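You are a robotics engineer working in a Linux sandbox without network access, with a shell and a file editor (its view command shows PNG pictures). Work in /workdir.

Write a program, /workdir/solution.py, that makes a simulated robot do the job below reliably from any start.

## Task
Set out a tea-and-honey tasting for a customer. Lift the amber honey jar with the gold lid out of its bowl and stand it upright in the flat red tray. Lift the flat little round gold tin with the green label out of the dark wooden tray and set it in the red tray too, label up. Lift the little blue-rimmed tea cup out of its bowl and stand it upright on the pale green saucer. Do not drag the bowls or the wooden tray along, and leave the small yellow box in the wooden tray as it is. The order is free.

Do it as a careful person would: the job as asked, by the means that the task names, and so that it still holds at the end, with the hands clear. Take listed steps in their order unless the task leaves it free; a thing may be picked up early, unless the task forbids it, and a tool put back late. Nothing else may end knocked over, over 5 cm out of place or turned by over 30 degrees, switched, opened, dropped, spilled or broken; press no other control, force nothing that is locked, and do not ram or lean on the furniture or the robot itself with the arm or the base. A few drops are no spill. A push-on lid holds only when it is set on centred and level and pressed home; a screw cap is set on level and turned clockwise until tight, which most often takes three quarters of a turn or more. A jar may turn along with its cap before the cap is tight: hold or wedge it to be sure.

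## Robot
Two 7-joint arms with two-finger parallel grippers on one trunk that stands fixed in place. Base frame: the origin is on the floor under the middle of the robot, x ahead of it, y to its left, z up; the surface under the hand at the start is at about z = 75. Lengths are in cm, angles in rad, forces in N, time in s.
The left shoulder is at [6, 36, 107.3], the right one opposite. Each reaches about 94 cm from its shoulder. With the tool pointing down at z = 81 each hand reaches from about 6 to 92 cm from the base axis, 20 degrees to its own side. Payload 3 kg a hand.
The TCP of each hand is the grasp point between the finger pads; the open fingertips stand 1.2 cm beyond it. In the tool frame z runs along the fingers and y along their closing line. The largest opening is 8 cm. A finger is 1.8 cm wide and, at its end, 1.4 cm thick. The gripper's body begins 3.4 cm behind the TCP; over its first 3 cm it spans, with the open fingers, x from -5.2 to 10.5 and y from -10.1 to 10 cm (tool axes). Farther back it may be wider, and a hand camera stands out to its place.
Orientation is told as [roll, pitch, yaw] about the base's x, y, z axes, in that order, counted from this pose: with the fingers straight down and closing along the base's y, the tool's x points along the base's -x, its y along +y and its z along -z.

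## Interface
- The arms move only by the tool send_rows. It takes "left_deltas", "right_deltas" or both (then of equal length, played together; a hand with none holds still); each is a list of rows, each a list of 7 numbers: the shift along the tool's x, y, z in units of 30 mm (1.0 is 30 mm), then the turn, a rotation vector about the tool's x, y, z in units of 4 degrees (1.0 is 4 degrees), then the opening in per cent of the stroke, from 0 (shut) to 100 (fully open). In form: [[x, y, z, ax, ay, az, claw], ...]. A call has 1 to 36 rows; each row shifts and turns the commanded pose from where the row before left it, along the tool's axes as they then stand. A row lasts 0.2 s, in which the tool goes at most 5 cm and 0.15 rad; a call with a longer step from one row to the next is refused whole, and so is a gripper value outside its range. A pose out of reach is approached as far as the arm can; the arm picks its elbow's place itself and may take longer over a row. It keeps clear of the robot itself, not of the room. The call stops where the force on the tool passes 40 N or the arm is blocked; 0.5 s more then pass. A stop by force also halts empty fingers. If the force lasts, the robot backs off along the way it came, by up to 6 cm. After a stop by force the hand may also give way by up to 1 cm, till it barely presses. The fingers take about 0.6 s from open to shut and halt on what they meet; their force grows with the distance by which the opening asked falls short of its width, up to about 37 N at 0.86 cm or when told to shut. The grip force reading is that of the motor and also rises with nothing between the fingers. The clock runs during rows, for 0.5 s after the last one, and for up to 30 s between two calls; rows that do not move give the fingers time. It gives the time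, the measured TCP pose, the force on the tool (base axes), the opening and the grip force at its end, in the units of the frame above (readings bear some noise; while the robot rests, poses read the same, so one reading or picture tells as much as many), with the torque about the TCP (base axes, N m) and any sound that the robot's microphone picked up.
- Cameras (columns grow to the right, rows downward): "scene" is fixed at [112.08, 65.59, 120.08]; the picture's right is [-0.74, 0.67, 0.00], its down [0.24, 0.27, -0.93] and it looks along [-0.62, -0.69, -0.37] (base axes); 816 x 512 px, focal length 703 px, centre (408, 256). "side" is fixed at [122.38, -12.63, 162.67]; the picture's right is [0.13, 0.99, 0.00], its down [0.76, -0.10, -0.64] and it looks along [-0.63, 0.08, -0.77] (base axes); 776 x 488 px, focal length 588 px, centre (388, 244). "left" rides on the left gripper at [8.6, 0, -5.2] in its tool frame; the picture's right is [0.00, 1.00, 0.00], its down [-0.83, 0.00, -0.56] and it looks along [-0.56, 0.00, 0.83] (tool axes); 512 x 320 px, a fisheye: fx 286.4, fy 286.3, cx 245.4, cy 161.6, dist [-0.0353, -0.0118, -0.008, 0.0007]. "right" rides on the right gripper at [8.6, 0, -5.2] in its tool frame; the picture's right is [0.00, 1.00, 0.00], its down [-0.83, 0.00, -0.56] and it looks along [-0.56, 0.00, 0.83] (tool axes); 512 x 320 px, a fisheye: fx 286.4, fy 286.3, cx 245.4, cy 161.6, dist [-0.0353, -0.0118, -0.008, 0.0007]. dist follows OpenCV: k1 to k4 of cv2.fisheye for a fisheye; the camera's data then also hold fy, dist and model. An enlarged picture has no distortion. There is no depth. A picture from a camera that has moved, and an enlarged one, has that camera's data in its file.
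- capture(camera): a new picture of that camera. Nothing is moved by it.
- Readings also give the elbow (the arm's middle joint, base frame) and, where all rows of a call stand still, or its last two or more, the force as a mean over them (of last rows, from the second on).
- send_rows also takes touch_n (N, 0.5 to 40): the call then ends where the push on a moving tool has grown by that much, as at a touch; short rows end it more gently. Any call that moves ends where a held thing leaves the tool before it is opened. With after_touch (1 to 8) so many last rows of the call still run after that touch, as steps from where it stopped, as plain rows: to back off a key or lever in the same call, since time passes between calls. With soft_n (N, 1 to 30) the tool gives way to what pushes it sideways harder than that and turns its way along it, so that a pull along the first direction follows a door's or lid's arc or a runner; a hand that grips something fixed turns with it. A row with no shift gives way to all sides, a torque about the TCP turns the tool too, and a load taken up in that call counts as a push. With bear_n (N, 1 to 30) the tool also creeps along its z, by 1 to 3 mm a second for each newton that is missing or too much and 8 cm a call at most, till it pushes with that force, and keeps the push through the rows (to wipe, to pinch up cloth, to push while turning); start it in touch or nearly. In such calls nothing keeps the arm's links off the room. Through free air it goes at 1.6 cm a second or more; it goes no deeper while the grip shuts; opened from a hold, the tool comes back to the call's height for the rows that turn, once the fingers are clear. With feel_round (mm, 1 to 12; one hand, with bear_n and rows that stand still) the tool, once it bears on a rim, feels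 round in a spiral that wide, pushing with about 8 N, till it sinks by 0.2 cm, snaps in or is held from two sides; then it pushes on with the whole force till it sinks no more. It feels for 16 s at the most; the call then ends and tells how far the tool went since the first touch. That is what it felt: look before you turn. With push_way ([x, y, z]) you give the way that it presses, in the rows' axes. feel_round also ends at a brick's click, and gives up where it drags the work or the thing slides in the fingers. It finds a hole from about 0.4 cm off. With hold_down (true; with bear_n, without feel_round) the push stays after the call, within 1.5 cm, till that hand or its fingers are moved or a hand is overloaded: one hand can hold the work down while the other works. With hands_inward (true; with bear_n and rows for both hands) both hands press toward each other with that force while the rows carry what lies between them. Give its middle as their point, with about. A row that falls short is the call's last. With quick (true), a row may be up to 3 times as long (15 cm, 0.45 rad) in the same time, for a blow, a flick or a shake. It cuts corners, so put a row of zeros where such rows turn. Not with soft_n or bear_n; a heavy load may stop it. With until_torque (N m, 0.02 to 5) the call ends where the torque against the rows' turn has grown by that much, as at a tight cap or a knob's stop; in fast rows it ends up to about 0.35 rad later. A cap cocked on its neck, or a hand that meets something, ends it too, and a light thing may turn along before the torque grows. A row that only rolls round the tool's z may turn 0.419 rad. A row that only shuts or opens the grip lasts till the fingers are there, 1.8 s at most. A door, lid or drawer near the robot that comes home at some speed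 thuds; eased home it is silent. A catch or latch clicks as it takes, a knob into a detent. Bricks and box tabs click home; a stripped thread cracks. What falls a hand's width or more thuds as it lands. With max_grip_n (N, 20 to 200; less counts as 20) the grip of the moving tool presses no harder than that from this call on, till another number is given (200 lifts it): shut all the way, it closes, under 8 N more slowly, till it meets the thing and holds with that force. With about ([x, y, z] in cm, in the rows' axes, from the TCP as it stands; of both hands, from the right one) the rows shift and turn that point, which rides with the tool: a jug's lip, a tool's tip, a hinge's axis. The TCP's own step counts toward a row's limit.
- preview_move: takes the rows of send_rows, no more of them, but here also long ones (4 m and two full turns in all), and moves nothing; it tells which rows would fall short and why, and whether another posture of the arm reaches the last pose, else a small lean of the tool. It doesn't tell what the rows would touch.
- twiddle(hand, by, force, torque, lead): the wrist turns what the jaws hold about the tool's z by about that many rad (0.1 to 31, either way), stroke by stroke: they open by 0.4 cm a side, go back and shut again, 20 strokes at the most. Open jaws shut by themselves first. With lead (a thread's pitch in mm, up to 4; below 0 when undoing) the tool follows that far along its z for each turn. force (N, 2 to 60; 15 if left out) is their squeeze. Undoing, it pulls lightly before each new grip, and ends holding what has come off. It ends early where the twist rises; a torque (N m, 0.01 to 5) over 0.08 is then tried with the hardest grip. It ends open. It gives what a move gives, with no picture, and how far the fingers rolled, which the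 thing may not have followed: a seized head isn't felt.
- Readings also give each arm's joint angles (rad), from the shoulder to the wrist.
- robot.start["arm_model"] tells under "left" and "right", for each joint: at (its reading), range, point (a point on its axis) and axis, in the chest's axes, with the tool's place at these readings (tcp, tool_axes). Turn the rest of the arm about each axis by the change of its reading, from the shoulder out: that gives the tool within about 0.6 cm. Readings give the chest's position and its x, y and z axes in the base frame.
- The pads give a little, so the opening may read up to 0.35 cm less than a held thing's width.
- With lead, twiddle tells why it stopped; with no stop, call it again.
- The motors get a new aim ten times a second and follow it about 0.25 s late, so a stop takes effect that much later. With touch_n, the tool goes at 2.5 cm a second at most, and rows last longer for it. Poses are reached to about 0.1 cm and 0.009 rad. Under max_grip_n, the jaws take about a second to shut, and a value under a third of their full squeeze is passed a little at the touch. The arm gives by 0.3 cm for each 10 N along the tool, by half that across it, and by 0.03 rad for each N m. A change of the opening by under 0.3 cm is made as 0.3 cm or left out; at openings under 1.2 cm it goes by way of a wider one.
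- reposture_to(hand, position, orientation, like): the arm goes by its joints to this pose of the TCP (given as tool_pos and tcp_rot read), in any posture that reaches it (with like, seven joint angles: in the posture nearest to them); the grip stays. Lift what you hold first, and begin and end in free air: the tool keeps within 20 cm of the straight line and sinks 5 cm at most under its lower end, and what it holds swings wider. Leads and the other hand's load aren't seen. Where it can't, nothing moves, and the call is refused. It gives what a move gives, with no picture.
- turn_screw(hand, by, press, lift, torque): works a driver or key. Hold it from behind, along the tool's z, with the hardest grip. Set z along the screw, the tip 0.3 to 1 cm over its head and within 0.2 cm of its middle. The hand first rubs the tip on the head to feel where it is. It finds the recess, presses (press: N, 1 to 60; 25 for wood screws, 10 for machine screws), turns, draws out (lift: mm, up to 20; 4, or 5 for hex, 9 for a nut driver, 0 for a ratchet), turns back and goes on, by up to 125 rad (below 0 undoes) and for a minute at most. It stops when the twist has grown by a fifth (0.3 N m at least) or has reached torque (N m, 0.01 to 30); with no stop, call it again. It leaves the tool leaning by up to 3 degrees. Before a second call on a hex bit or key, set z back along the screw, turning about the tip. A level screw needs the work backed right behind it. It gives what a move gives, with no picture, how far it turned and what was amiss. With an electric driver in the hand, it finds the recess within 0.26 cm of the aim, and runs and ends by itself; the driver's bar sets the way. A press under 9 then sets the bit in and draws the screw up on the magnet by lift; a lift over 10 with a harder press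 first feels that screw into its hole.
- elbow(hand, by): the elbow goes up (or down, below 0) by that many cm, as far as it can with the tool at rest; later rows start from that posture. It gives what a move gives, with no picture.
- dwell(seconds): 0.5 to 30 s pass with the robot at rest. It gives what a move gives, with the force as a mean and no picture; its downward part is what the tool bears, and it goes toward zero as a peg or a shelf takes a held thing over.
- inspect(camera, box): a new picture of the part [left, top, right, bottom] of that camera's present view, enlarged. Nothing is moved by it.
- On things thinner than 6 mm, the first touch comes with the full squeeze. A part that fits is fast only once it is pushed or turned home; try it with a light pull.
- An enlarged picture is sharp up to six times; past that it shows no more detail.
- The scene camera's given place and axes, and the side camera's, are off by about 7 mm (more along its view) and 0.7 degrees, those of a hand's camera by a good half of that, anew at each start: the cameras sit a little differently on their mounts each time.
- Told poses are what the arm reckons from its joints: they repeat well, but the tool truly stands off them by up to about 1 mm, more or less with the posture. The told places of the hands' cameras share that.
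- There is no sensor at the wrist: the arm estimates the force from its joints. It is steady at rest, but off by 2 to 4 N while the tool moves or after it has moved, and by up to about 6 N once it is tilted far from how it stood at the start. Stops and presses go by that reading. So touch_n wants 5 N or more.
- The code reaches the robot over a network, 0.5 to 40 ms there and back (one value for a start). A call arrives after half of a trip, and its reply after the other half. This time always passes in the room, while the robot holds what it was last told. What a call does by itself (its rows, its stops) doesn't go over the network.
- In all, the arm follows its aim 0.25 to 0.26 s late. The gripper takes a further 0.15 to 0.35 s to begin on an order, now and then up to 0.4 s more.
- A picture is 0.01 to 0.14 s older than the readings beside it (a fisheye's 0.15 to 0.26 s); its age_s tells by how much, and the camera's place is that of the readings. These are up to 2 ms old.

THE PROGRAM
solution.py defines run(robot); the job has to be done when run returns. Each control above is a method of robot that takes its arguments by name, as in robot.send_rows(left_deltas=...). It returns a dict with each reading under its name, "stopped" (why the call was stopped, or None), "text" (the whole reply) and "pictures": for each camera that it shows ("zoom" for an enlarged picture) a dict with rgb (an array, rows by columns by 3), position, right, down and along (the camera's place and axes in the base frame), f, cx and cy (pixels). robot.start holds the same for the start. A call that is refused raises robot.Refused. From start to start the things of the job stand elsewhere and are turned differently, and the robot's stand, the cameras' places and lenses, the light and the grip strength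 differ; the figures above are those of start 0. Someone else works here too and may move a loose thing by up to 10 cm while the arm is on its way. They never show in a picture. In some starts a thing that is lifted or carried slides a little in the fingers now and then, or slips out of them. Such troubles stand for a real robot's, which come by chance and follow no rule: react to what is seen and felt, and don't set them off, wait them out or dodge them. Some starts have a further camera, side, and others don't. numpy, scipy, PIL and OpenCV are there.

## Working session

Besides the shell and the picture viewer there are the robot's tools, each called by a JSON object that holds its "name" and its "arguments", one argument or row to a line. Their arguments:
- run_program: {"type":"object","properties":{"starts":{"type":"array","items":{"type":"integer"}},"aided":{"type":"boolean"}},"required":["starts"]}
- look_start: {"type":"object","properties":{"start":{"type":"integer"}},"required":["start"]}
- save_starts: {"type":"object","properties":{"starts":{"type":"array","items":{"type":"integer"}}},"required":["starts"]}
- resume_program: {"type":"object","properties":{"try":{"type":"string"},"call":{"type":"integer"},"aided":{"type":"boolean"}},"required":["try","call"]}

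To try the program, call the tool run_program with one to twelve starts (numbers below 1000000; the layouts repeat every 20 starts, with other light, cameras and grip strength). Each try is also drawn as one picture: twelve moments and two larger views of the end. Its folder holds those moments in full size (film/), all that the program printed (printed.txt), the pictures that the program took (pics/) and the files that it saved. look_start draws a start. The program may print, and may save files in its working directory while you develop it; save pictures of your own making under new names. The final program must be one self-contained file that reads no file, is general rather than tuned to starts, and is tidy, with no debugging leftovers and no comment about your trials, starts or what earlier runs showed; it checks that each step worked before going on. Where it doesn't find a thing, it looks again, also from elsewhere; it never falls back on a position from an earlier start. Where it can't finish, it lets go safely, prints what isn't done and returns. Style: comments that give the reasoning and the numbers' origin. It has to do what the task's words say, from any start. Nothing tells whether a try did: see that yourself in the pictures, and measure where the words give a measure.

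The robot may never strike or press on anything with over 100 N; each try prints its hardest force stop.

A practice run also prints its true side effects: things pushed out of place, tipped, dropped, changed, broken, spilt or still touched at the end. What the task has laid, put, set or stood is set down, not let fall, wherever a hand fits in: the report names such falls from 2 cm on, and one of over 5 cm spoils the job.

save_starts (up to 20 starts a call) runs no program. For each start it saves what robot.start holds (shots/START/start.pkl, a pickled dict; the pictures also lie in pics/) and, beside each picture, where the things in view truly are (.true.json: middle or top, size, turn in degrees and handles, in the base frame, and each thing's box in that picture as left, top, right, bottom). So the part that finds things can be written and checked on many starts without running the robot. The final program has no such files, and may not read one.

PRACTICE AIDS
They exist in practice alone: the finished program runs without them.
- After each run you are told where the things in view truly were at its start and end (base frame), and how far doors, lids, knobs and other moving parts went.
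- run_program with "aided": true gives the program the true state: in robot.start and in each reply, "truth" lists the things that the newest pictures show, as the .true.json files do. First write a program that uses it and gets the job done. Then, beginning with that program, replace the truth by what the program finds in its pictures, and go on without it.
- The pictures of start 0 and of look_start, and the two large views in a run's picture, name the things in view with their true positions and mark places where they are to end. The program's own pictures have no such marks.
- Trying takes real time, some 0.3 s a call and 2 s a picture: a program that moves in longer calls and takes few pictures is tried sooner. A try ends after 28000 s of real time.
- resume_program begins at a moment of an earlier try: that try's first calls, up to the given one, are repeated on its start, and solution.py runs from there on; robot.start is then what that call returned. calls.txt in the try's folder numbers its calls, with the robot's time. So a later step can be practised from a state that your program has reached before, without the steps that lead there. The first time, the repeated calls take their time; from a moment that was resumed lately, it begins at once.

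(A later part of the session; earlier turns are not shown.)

{"name": "run_program", "arguments": {
  "starts": [140,141,142,143,144,145,146,147,148,149]
}}

```text
start 140: the program ran to its end; ended at 218 s after 158 calls; force stops 0; side effects: none; picture: runs/024_start140/film.png
truly, at the start (base frame, cm): honey jar middle [74.0, 34.3, 81.6], turned -90.0 degrees; void card tray bed top [74.0, -5.0, 75.4], turned -90.0 degrees; sample tea tin middle [70.0, 17.3, 76.9], turned -90.0 degrees; tea cup middle [71.0, -25.7, 77.8], turned -90.0 degrees; saucer middle [65.1, -46.7, 75.6], turned 57.0 degrees; tea sample box middle [77.3, 17.3, 77.6], turned -90.0 degrees; tea bowl middle [71.0, -25.7, 77.9], turned -90.0 degrees; tin tray middle [74.0, 17.3, 76.5], turned -90.0 degrees; tea bowl middle [74.0, 34.3, 77.9], turned -90.0 degrees; void card tray middle [74.0, -5.0, 75.6], turned -90.0 degrees; open gift box front flap middle [96.2, 12.0, 91.2], turned to 100.0 degrees (shut 0.0, open 170.0)
truly, at the end (base frame, cm): honey jar middle [74.2, 0.3, 80.1], turned -123.0 degrees; void card tray bed top [74.0, -5.0, 75.4], turned -90.0 degrees; sample tea tin middle [74.1, -8.0, 76.9], turned -111.0 degrees; tea cup middle [65.3, -46.6, 78.3], turned -106.0 degrees; saucer middle [65.1, -46.7, 75.6], turned 57.0 degrees; tea sample box middle [77.3, 17.3, 77.6], turned -90.0 degrees; tea bowl middle [74.0, 34.4, 77.9], turned -90.0 degrees; tea bowl middle [71.0, -25.7, 77.9], turned -90.0 degrees
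truly, parts that move: open gift box front flap turns from 0 (shut) to 170 (open) degrees: 100 at the start, 100 to 100 on the way, 100 at the end; open gift box rear flap turns from 0 (shut) to 170 (open) degrees: 100 at the start, 100 to 100 on the way, 100 at the end; air conditioner remote minus key slides from 0 (shut) to 2 (open) mm: -0 at the start, -0 to -0 on the way, -0 at the end; tea scale tare key slides from 0 (shut) to 2 (open) mm: -0 at the start, -0 to -0 on the way, -0 at the end; air conditioner remote plus key slides from 0 (shut) to 2 (open) mm: -0 at the start, -0 to -0 on the way, -0 at the end; air conditioner remote power key slides from 0 (shut) to 2 (open) mm: -0 at the start, -0 to -0 on the way, -0 at the end

start 141: the program ran to its end; ended at 211 s after 153 calls; force stops 0; side effects: none; picture: runs/024_start141/film.png
truly, at the start (base frame, cm): honey jar middle [74.0, 39.3, 81.6], turned -90.0 degrees; void card tray bed top [74.0, 0.0, 75.4], turned -90.0 degrees; sample tea tin middle [70.0, 22.3, 76.9], turned -90.0 degrees; tea cup middle [71.0, -20.7, 77.8], turned -90.0 degrees; saucer middle [70.6, -54.7, 75.6], turned -80.0 degrees; tea sample box middle [77.3, 22.3, 77.6], turned -90.0 degrees; tea bowl middle [71.0, -20.7, 77.9], turned -90.0 degrees; tin tray middle [74.0, 22.3, 76.5], turned -90.0 degrees; tea bowl middle [74.0, 39.3, 77.9], turned -90.0 degrees; void card tray middle [74.0, 0.0, 75.6], turned -90.0 degrees; open gift box front flap middle [96.2, 17.0, 91.2], turned to 100.0 degrees (shut 0.0, open 170.0); weighing bowl middle [95.0, -36.0, 77.6], turned -90.0 degrees
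truly, at the end (base frame, cm): honey jar middle [74.3, 5.1, 80.1], turned -121.0 degrees; void card tray bed top [74.0, 0.0, 75.4], turned -90.0 degrees; sample tea tin middle [74.3, -3.1, 76.9], turned -112.0 degrees; tea cup middle [70.6, -54.4, 78.3], turned -118.0 degrees; saucer middle [70.6, -54.7, 75.6], turned -80.0 degrees; tea sample box middle [77.3, 22.3, 77.6], turned -90.0 degrees; tea bowl middle [74.0, 39.4, 77.9], turned -90.0 degrees
truly, parts that move: open gift box front flap turns from 0 (shut) to 170 (open) degrees: 100 at the start, 100 to 100 on the way, 100 at the end; open gift box rear flap turns from 0 (shut) to 170 (open) degrees: 100 at the start, 100 to 100 on the way, 100 at the end; air conditioner remote minus key slides from 0 (shut) to 2 (open) mm: -0 at the start, -0 to -0 on the way, -0 at the end; air conditioner remote plus key slides from 0 (shut) to 2 (open) mm: -0 at the start, -0 to -0 on the way, -0 at the end; tea scale tare key slides from 0 (shut) to 2 (open) mm: -0 at the start, -0 to -0 on the way, -0 at the end; air conditioner remote power key slides from 0 (shut) to 2 (open) mm: -0 at the start, -0 to -0 on the way, -0 at the end

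start 142: the program ran to its end; ended at 214 s after 152 calls; force stops 0; side effects: none; picture: runs/024_start142/film.png
truly, at the start (base frame, cm): honey jar middle [79.0, 39.4, 81.6], turned -90.0 degrees; void card tray bed top [79.0, 0.0, 75.4], turned -90.0 degrees; sample tea tin middle [75.0, 22.3, 76.9], turned -90.0 degrees; tea cup middle [76.0, -20.6, 77.8], turned -90.0 degrees; saucer middle [85.6, -53.8, 75.6], turned -169.0 degrees; tea sample box middle [82.3, 22.3, 77.6], turned -90.0 degrees; tea bowl middle [76.0, -20.6, 77.9], turned -90.0 degrees; void card tray middle [79.0, 0.0, 75.6], turned -90.0 degrees; tin tray middle [79.0, 22.3, 76.5], turned -90.0 degrees; tea bowl middle [79.0, 39.4, 77.9], turned -90.0 degrees
truly, at the end (base frame, cm): honey jar middle [79.3, 5.2, 80.1], turned -119.0 degrees; void card tray bed top [79.0, 0.0, 75.4], turned -90.0 degrees; sample tea tin middle [79.3, -3.1, 76.9], turned -110.0 degrees; tea cup middle [85.7, -53.8, 78.3], turned -113.0 degrees; saucer middle [85.6, -53.8, 75.6], turned -169.0 degrees; tea sample box middle [82.3, 22.3, 77.6], turned -90.0 degrees; tea bowl middle [79.0, 39.3, 77.9], turned -90.0 degrees
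truly, parts that move: open gift box front flap turns from 0 (shut) to 170 (open) degrees: 100 at the start, 100 to 100 on the way, 100 at the end; air conditioner remote minus key slides from 0 (shut) to 2 (open) mm: -0 at the start, -0 to -0 on the way, -0 at the end; tea scale tare key slides from 0 (shut) to 2 (open) mm: -0 at the start, -0 to -0 on the way, -0 at the end; open gift box rear flap turns from 0 (shut) to 170 (open) degrees: 100 at the start, 100 to 100 on the way, 100 at the end; air conditioner remote plus key slides from 0 (shut) to 2 (open) mm: -0 at the start, -0 to -0 on the way, -0 at the end; air conditioner remote power key slides from 0 (shut) to 2 (open) mm: -0 at the start, -0 to -0 on the way, -0 at the end

start 143: the program ran to its end; ended at 215 s after 150 calls; force stops 0; side effects: none; picture: runs/024_start143/film.png
truly, at the start (base frame, cm): honey jar middle [79.0, 39.3, 81.6], turned -90.0 degrees; void card tray bed top [79.0, 0.0, 75.4], turned -90.0 degrees; sample tea tin middle [75.0, 22.3, 76.9], turned -90.0 degrees; tea cup middle [76.0, -20.7, 77.8], turned -90.0 degrees; saucer middle [87.9, -37.4, 75.6], turned -3.0 degrees; tea sample box middle [82.3, 22.3, 77.6], turned -90.0 degrees; tea bowl middle [76.0, -20.7, 77.9], turned -90.0 degrees; tea bowl middle [79.0, 39.3, 77.9], turned -90.0 degrees; tin tray middle [79.0, 22.3, 76.5], turned -90.0 degrees; void card tray middle [79.0, 0.0, 75.6], turned -90.0 degrees
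truly, at the end (base frame, cm): honey jar middle [79.2, 5.2, 80.1], turned -119.0 degrees; void card tray bed top [79.0, 0.0, 75.4], turned -90.0 degrees; sample tea tin middle [79.2, -3.1, 76.9], turned -111.0 degrees; tea cup middle [88.1, -37.4, 78.3], turned -101.0 degrees; saucer middle [87.9, -37.4, 75.6], turned -3.0 degrees; tea sample box middle [82.3, 22.3, 77.6], turned -90.0 degrees; tea bowl middle [79.0, 39.3, 77.9], turned -90.0 degrees
truly, parts that move: open gift box front flap turns from 0 (shut) to 170 (open) degrees: 100 at the start, 100 to 100 on the way, 100 at the end; air conditioner remote minus key slides from 0 (shut) to 2 (open) mm: -0 at the start, -0 to -0 on the way, -0 at the end; tea scale tare key slides from 0 (shut) to 2 (open) mm: -0 at the start, -0 to -0 on the way, -0 at the end; open gift box rear flap turns from 0 (shut) to 170 (open) degrees: 100 at the start, 100 to 100 on the way, 100 at the end; air conditioner remote plus key slides from 0 (shut) to 2 (open) mm: -0 at the start, -0 to -0 on the way, -0 at the end; air conditioner remote power key slides from 0 (shut) to 2 (open) mm: -0 at the start, -0 to -0 on the way, -0 at the end

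start 144: the program ran to its end; ended at 219 s after 158 calls; force stops 0; side effects: none; picture: runs/024_start144/film.png
truly, at the start (base frame, cm): honey jar middle [74.0, 29.3, 81.6], turned -90.0 degrees; void card tray bed top [74.0, -10.0, 75.4], turned -90.0 degrees; sample tea tin middle [70.0, 12.3, 76.9], turned -90.0 degrees; tea cup middle [71.0, -30.7, 77.8], turned -90.0 degrees; saucer middle [69.4, -67.7, 75.6], turned -7.0 degrees; tea sample box middle [77.3, 12.3, 77.6], turned -90.0 degrees; tin tray middle [74.0, 12.3, 76.5], turned -90.0 degrees; tea bowl middle [71.0, -30.7, 77.9], turned -90.0 degrees; tea bowl middle [74.0, 29.3, 77.9], turned -90.0 degrees; open gift box front flap middle [96.2, 7.0, 91.2], turned to 100.0 degrees (shut 0.0, open 170.0); void card tray middle [74.0, -10.0, 75.6], turned -90.0 degrees
truly, at the end (base frame, cm): honey jar middle [74.0, -4.7, 80.1], turned -119.0 degrees; void card tray bed top [74.0, -10.0, 75.4], turned -90.0 degrees; sample tea tin middle [74.0, -13.0, 76.9], turned -110.0 degrees; tea cup middle [74.3, -74.5, 78.3], turned -119.0 degrees; saucer middle [74.2, -74.7, 75.6], turned -7.0 degrees; tea sample box middle [77.3, 12.3, 77.6], turned -90.0 degrees; tea bowl middle [71.0, -30.7, 77.9], turned -90.0 degrees; tea bowl middle [74.0, 29.3, 77.9], turned -90.0 degrees
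truly, parts that move: open gift box front flap turns from 0 (shut) to 170 (open) degrees: 100 at the start, 100 to 100 on the way, 100 at the end; open gift box rear flap turns from 0 (shut) to 170 (open) degrees: 100 at the start, 100 to 100 on the way, 100 at the end; tea scale tare key slides from 0 (shut) to 2 (open) mm: -0 at the start, -0 to -0 on the way, -0 at the end; air conditioner remote minus key slides from 0 (shut) to 2 (open) mm: -0 at the start, -0 to -0 on the way, -0 at the end; air conditioner remote plus key slides from 0 (shut) to 2 (open) mm: -0 at the start, -0 to -0 on the way, -0 at the end; air conditioner remote power key slides from 0 (shut) to 2 (open) mm: -0 at the start, -0 to -0 on the way, -0 at the end

start 145: the program ran to its end; ended at 212 s after 152 calls; force stops 0; side effects: none; picture: runs/024_start145/film.png
truly, at the start (base frame, cm): honey jar middle [74.0, 34.3, 81.6], turned -90.0 degrees; void card tray bed top [74.0, -5.0, 75.4], turned -90.0 degrees; sample tea tin middle [70.0, 17.3, 76.9], turned -90.0 degrees; tea cup middle [71.0, -25.7, 77.8], turned -90.0 degrees; saucer middle [66.9, -58.4, 75.6], turned -119.0 degrees; tea sample box middle [77.3, 17.3, 77.6], turned -90.0 degrees; tea bowl middle [71.0, -25.7, 77.9], turned -90.0 degrees; tin tray middle [74.0, 17.3, 76.5], turned -90.0 degrees; tea bowl middle [74.0, 34.3, 77.9], turned -90.0 degrees; void card tray middle [74.0, -5.0, 75.6], turned -90.0 degrees; open gift box front flap middle [96.2, 12.0, 91.2], turned to 100.0 degrees (shut 0.0, open 170.0)
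truly, at the end (base frame, cm): honey jar middle [74.2, 0.2, 80.1], turned -121.0 degrees; void card tray bed top [74.0, -5.0, 75.4], turned -90.0 degrees; sample tea tin middle [74.1, -8.0, 76.9], turned -111.0 degrees; tea cup middle [66.9, -58.0, 78.3], turned -117.0 degrees; saucer middle [66.9, -58.4, 75.6], turned -119.0 degrees; tea sample box middle [77.3, 17.3, 77.6], turned -90.0 degrees; tea bowl middle [74.0, 34.3, 77.9], turned -90.0 degrees; tea bowl middle [71.0, -25.7, 77.9], turned -90.0 degrees
truly, parts that move: open gift box front flap turns from 0 (shut) to 170 (open) degrees: 100 at the start, 100 to 100 on the way, 100 at the end; open gift box rear flap turns from 0 (shut) to 170 (open) degrees: 100 at the start, 100 to 100 on the way, 100 at the end; air conditioner remote minus key slides from 0 (shut) to 2 (open) mm: -0 at the start, -0 to -0 on the way, -0 at the end; tea scale tare key slides from 0 (shut) to 2 (open) mm: -0 at the start, -0 to -0 on the way, -0 at the end; air conditioner remote plus key slides from 0 (shut) to 2 (open) mm: -0 at the start, -0 to -0 on the way, -0 at the end; air conditioner remote power key slides from 0 (shut) to 2 (open) mm: -0 at the start, -0 to -0 on the way, -0 at the end

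start 146: the program ran to its end; ended at 212 s after 151 calls; force stops 0; side effects: none; picture: runs/024_start146/film.png
truly, at the start (base frame, cm): honey jar middle [74.0, 39.3, 81.6], turned -90.0 degrees; void card tray bed top [74.0, 0.0, 75.4], turned -90.0 degrees; sample tea tin middle [70.0, 22.3, 76.9], turned -90.0 degrees; tea cup middle [71.0, -20.7, 77.8], turned -90.0 degrees; saucer middle [66.9, -42.8, 75.6], turned 170.0 degrees; tea sample box middle [77.3, 22.3, 77.6], turned -90.0 degrees; tea bowl middle [71.0, -20.7, 77.9], turned -90.0 degrees
truly, at the end (base frame, cm): honey jar middle [74.0, 5.2, 80.1], turned -121.0 degrees; void card tray bed top [74.0, 0.0, 75.4], turned -90.0 degrees; sample tea tin middle [74.2, -3.2, 76.9], turned -111.0 degrees; tea cup middle [67.1, -42.7, 78.3], turned -107.0 degrees; saucer middle [66.9, -42.8, 75.6], turned 170.0 degrees; tea sample box middle [77.3, 22.3, 77.6], turned -90.0 degrees; tea bowl middle [74.0, 39.3, 77.9], turned -90.0 degrees
truly, parts that move: open gift box front flap turns from 0 (shut) to 170 (open) degrees: 100 at the start, 100 to 100 on the way, 100 at the end; open gift box rear flap turns from 0 (shut) to 170 (open) degrees: 100 at the start, 100 to 100 on the way, 100 at the end; air conditioner remote minus key slides from 0 (shut) to 2 (open) mm: -0 at the start, -0 to -0 on the way, -0 at the end; air conditioner remote plus key slides from 0 (shut) to 2 (open) mm: -0 at the start, -0 to -0 on the way, -0 at the end; tea scale tare key slides from 0 (shut) to 2 (open) mm: -0 at the start, -0 to -0 on the way, -0 at the end; air conditioner remote power key slides from 0 (shut) to 2 (open) mm: -0 at the start, -0 to -0 on the way, -0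 at the end

start 147: the program ran to its end; ended at 213 s after 152 calls; force stops 0; side effects: none; picture: runs/024_start147/film.png
truly, at the start (base frame, cm): honey jar middle [79.0, 39.3, 81.6], turned -90.0 degrees; void card tray bed top [79.0, 0.0, 75.4], turned -90.0 degrees; sample tea tin middle [75.0, 22.3, 76.9], turned -90.0 degrees; tea cup middle [76.0, -20.7, 77.8], turned -90.0 degrees; saucer middle [82.4, -57.4, 75.6], turned 129.0 degrees; tea sample box middle [82.3, 22.3, 77.6], turned -90.0 degrees; tea bowl middle [76.0, -20.7, 77.9], turned -90.0 degrees; tin tray middle [79.0, 22.3, 76.5], turned -90.0 degrees; void card tray middle [79.0, 0.0, 75.6], turned -90.0 degrees
truly, at the end (base frame, cm): honey jar middle [79.1, 5.2, 80.1], turned -120.0 degrees; void card tray bed top [79.0, 0.0, 75.4], turned -90.0 degrees; sample tea tin middle [79.1, -3.1, 76.9], turned -111.0 degrees; tea cup middle [82.4, -57.4, 78.3], turned -116.0 degrees; saucer middle [82.4, -57.4, 75.6], turned 129.0 degrees; tea sample box middle [82.3, 22.3, 77.6], turned -90.0 degrees; tea bowl middle [79.0, 39.3, 77.9], turned -90.0 degrees
truly, parts that move: open gift box front flap turns from 0 (shut) to 170 (open) degrees: 100 at the start, 100 to 100 on the way, 100 at the end; air conditioner remote minus key slides from 0 (shut) to 2 (open) mm: -0 at the start, -0 to -0 on the way, -0 at the end; tea scale tare key slides from 0 (shut) to 2 (open) mm: -0 at the start, -0 to -0 on the way, -0 at the end; open gift box rear flap turns from 0 (shut) to 170 (open) degrees: 100 at the start, 100 to 100 on the way, 100 at the end; air conditioner remote plus key slides from 0 (shut) to 2 (open) mm: -0 at the start, -0 to -0 on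 the way, -0 at the end; air conditioner remote power key slides from 0 (shut) to 2 (open) mm: -0 at the start, -0 to -0 on the way, -0 at the end

start 148: the program ran to its end; ended at 209 s after 150 calls; force stops 0; side effects: none; picture: runs/024_start148/film.png
truly, at the start (base frame, cm): honey jar middle [74.0, 29.3, 81.6], turned -90.0 degrees; void card tray bed top [74.0, -10.0, 75.4], turned -90.0 degrees; sample tea tin middle [70.0, 12.3, 76.9], turned -90.0 degrees; tea cup middle [71.0, -30.7, 77.8], turned -90.0 degrees; saucer middle [73.5, -52.7, 75.6], turned 99.0 degrees; tea sample box middle [77.3, 12.3, 77.6], turned -90.0 degrees; tea bowl middle [74.0, 29.3, 77.9], turned -90.0 degrees; tin tray middle [74.0, 12.3, 76.5], turned -90.0 degrees; tea bowl middle [71.0, -30.7, 77.9], turned -90.0 degrees; void card tray middle [74.0, -10.0, 75.6], turned -90.0 degrees; open gift box front flap middle [96.2, 7.0, 91.2], turned to 100.0 degrees (shut 0.0, open 170.0)
truly, at the end (base frame, cm): honey jar middle [74.2, -4.7, 80.1], turned -120.0 degrees; void card tray bed top [74.0, -10.0, 75.4], turned -90.0 degrees; sample tea tin middle [73.9, -12.8, 76.9], turned -118.0 degrees; tea cup middle [73.5, -52.5, 78.3], turned -105.0 degrees; saucer middle [73.5, -52.7, 75.6], turned 99.0 degrees; tea sample box middle [77.3, 12.3, 77.6], turned -90.0 degrees; tea bowl middle [71.0, -30.7, 77.9], turned -90.0 degrees; tea bowl middle [74.0, 29.3, 77.9], turned -90.0 degrees
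truly, parts that move: open gift box front flap turns from 0 (shut) to 170 (open) degrees: 100 at the start, 100 to 100 on the way, 100 at the end; open gift box rear flap turns from 0 (shut) to 170 (open) degrees: 100 at the start, 100 to 100 on the way, 100 at the end; tea scale tare key slides from 0 (shut) to 2 (open) mm: -0 at the start, -0 to -0 on the way, -0 at the end; air conditioner remote minus key slides from 0 (shut) to 2 (open) mm: -0 at the start, -0 to -0 on the way, -0 at the end; air conditioner remote plus key slides from 0 (shut) to 2 (open) mm: -0 at the start, -0 to -0 on the way, -0 at the end; air conditioner remote power key slides from 0 (shut) to 2 (open) mm: -0 at the start, -0 to -0 on the way, -0 at the end

start 149: the program ran to its end; ended at 213 s after 150 calls; force stops 0; side effects: none; picture: runs/024_start149/film.png
truly, at the start (base frame, cm): honey jar middle [74.0, 34.3, 81.6], turned -90.0 degrees; void card tray bed top [74.0, -5.0, 75.4], turned -90.0 degrees; sample tea tin middle [70.0, 17.3, 76.9], turned -90.0 degrees; tea cup middle [71.0, -25.7, 77.8], turned -90.0 degrees; saucer middle [76.5, -51.4, 75.6], turned -101.0 degrees; tea sample box middle [77.3, 17.3, 77.6], turned -90.0 degrees; tea bowl middle [71.0, -25.7, 77.9], turned -90.0 degrees
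truly, at the end (base frame, cm): honey jar middle [74.2, 0.3, 80.1], turned -120.0 degrees; void card tray bed top [74.0, -5.0, 75.4], turned -90.0 degrees; sample tea tin middle [74.1, -7.8, 76.9], turned -110.0 degrees; tea cup middle [76.6, -51.2, 78.3], turned -110.0 degrees; saucer middle [76.5, -51.4, 75.6], turned -101.0 degrees; tea sample box middle [77.3, 17.3, 77.6], turned -90.0 degrees; tea bowl middle [74.0, 34.3, 77.9], turned -90.0 degrees; tea bowl middle [71.0, -25.7, 77.9], turned -90.0 degrees
truly, parts that move: open gift box front flap turns from 0 (shut) to 170 (open) degrees: 100 at the start, 100 to 100 on the way, 100 at the end; open gift box rear flap turns from 0 (shut) to 170 (open) degrees: 100 at the start, 100 to 100 on the way, 100 at the end; air conditioner remote minus key slides from 0 (shut) to 2 (open) mm: -0 at the start, -0 to -0 on the way, -0 at the end; tea scale tare key slides from 0 (shut) to 2 (open) mm: -0 at the start, -0 to -0 on the way, -0 at the end; air conditioner remote plus key slides from 0 (shut) to 2 (open) mm: -0 at the start, -0 to -0 on the way, -0 at the end; air conditioner remote power key slides from 0 (shut) to 2 (open) mm: -0 at the start, -0 to -0 on the way, -0 at the end
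```

```bash
cd /workdir/runs; for d in 024_*; do echo "$d: $(cat $d/printed.txt 2>/dev/null | tr '\n' ' ')"; done; ls 024_start144 024_start144/film; cp /workdir/solution.py /workdir/dev/final_024.py
```

```text
024_start140: 
024_start141: 
024_start142: 
024_start143: 
024_start144: 
024_start145: 
024_start146: 
024_start147: 
024_start148: 
024_start149: 
024_start144:
calls.txt
film
film.png
pics
printed.txt
solution.py

024_start144/film:
00_0s.png
01_20s.png
02_37s.png
03_56s.png
04_69s.png
05_92s.png
06_103s.png
07_123s.png
08_139s.png
09_166s.png
10_185s.png
11_219s.png
```

View /workdir/runs/024_start144/film.png

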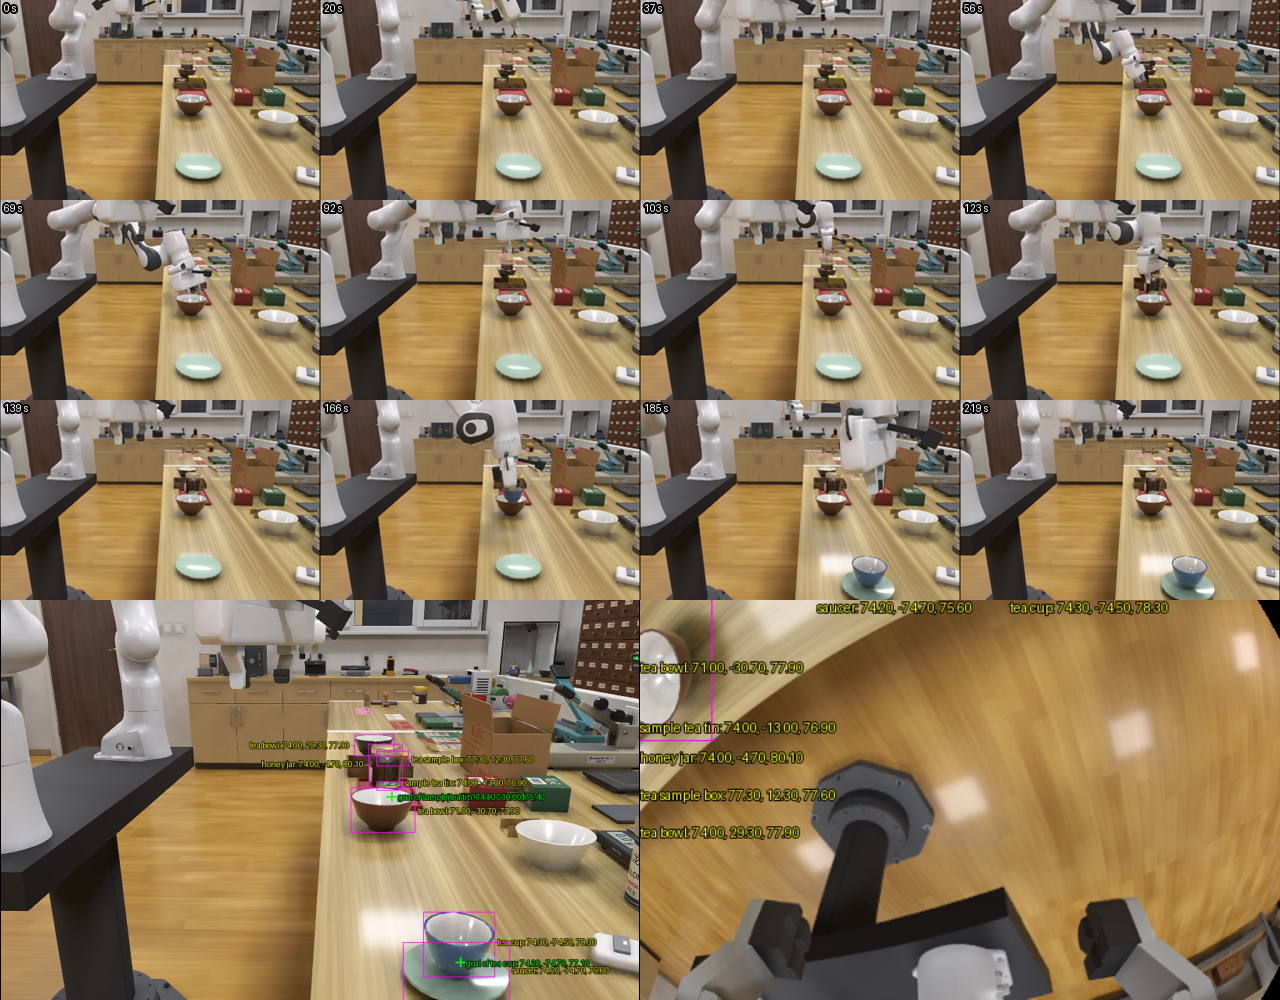

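```bash
cd /workdir/runs; ls 024_start140/pics | tail -16; cat > /workdir/dev/ends.py <<'E'
import sys,glob
from PIL import Image,ImageDraw
runs=sorted(glob.glob(f'/workdir/runs/{sys.argv[1]}_*'))
W,H=307,192
sheet=Image.new('RGB',(4*W,H*((len(runs)+1)//2)))
for i,r in enumerate(runs):
    p=sorted(glob.glob(r+'/pics/*.png'))
    wide=[x for x in p if 'zoom' not in x]
    for j,f in enumerate(wide[-2:]):
        im=Image.open(f).convert('RGB').resize((W,H)); ImageDraw.Draw(im).text((3,3),r[-8:],fill='yellow')
        sheet.paste(im,((i%2*2+j)*W,i//2*H))
sheet.save('/workdir/dev/v_ends_%s.png'%sys.argv[1])
E
python /workdir/dev/ends.py 024
```

```text
161_right.json
161_right.png
164_zoom.json
164_zoom.png
168_right.json
168_right.png
171_zoom.json
171_zoom.png
174_right.json
174_right.png
177_zoom.json
177_zoom.png
181_right.json
181_right.png
184_zoom.json
184_zoom.png
```

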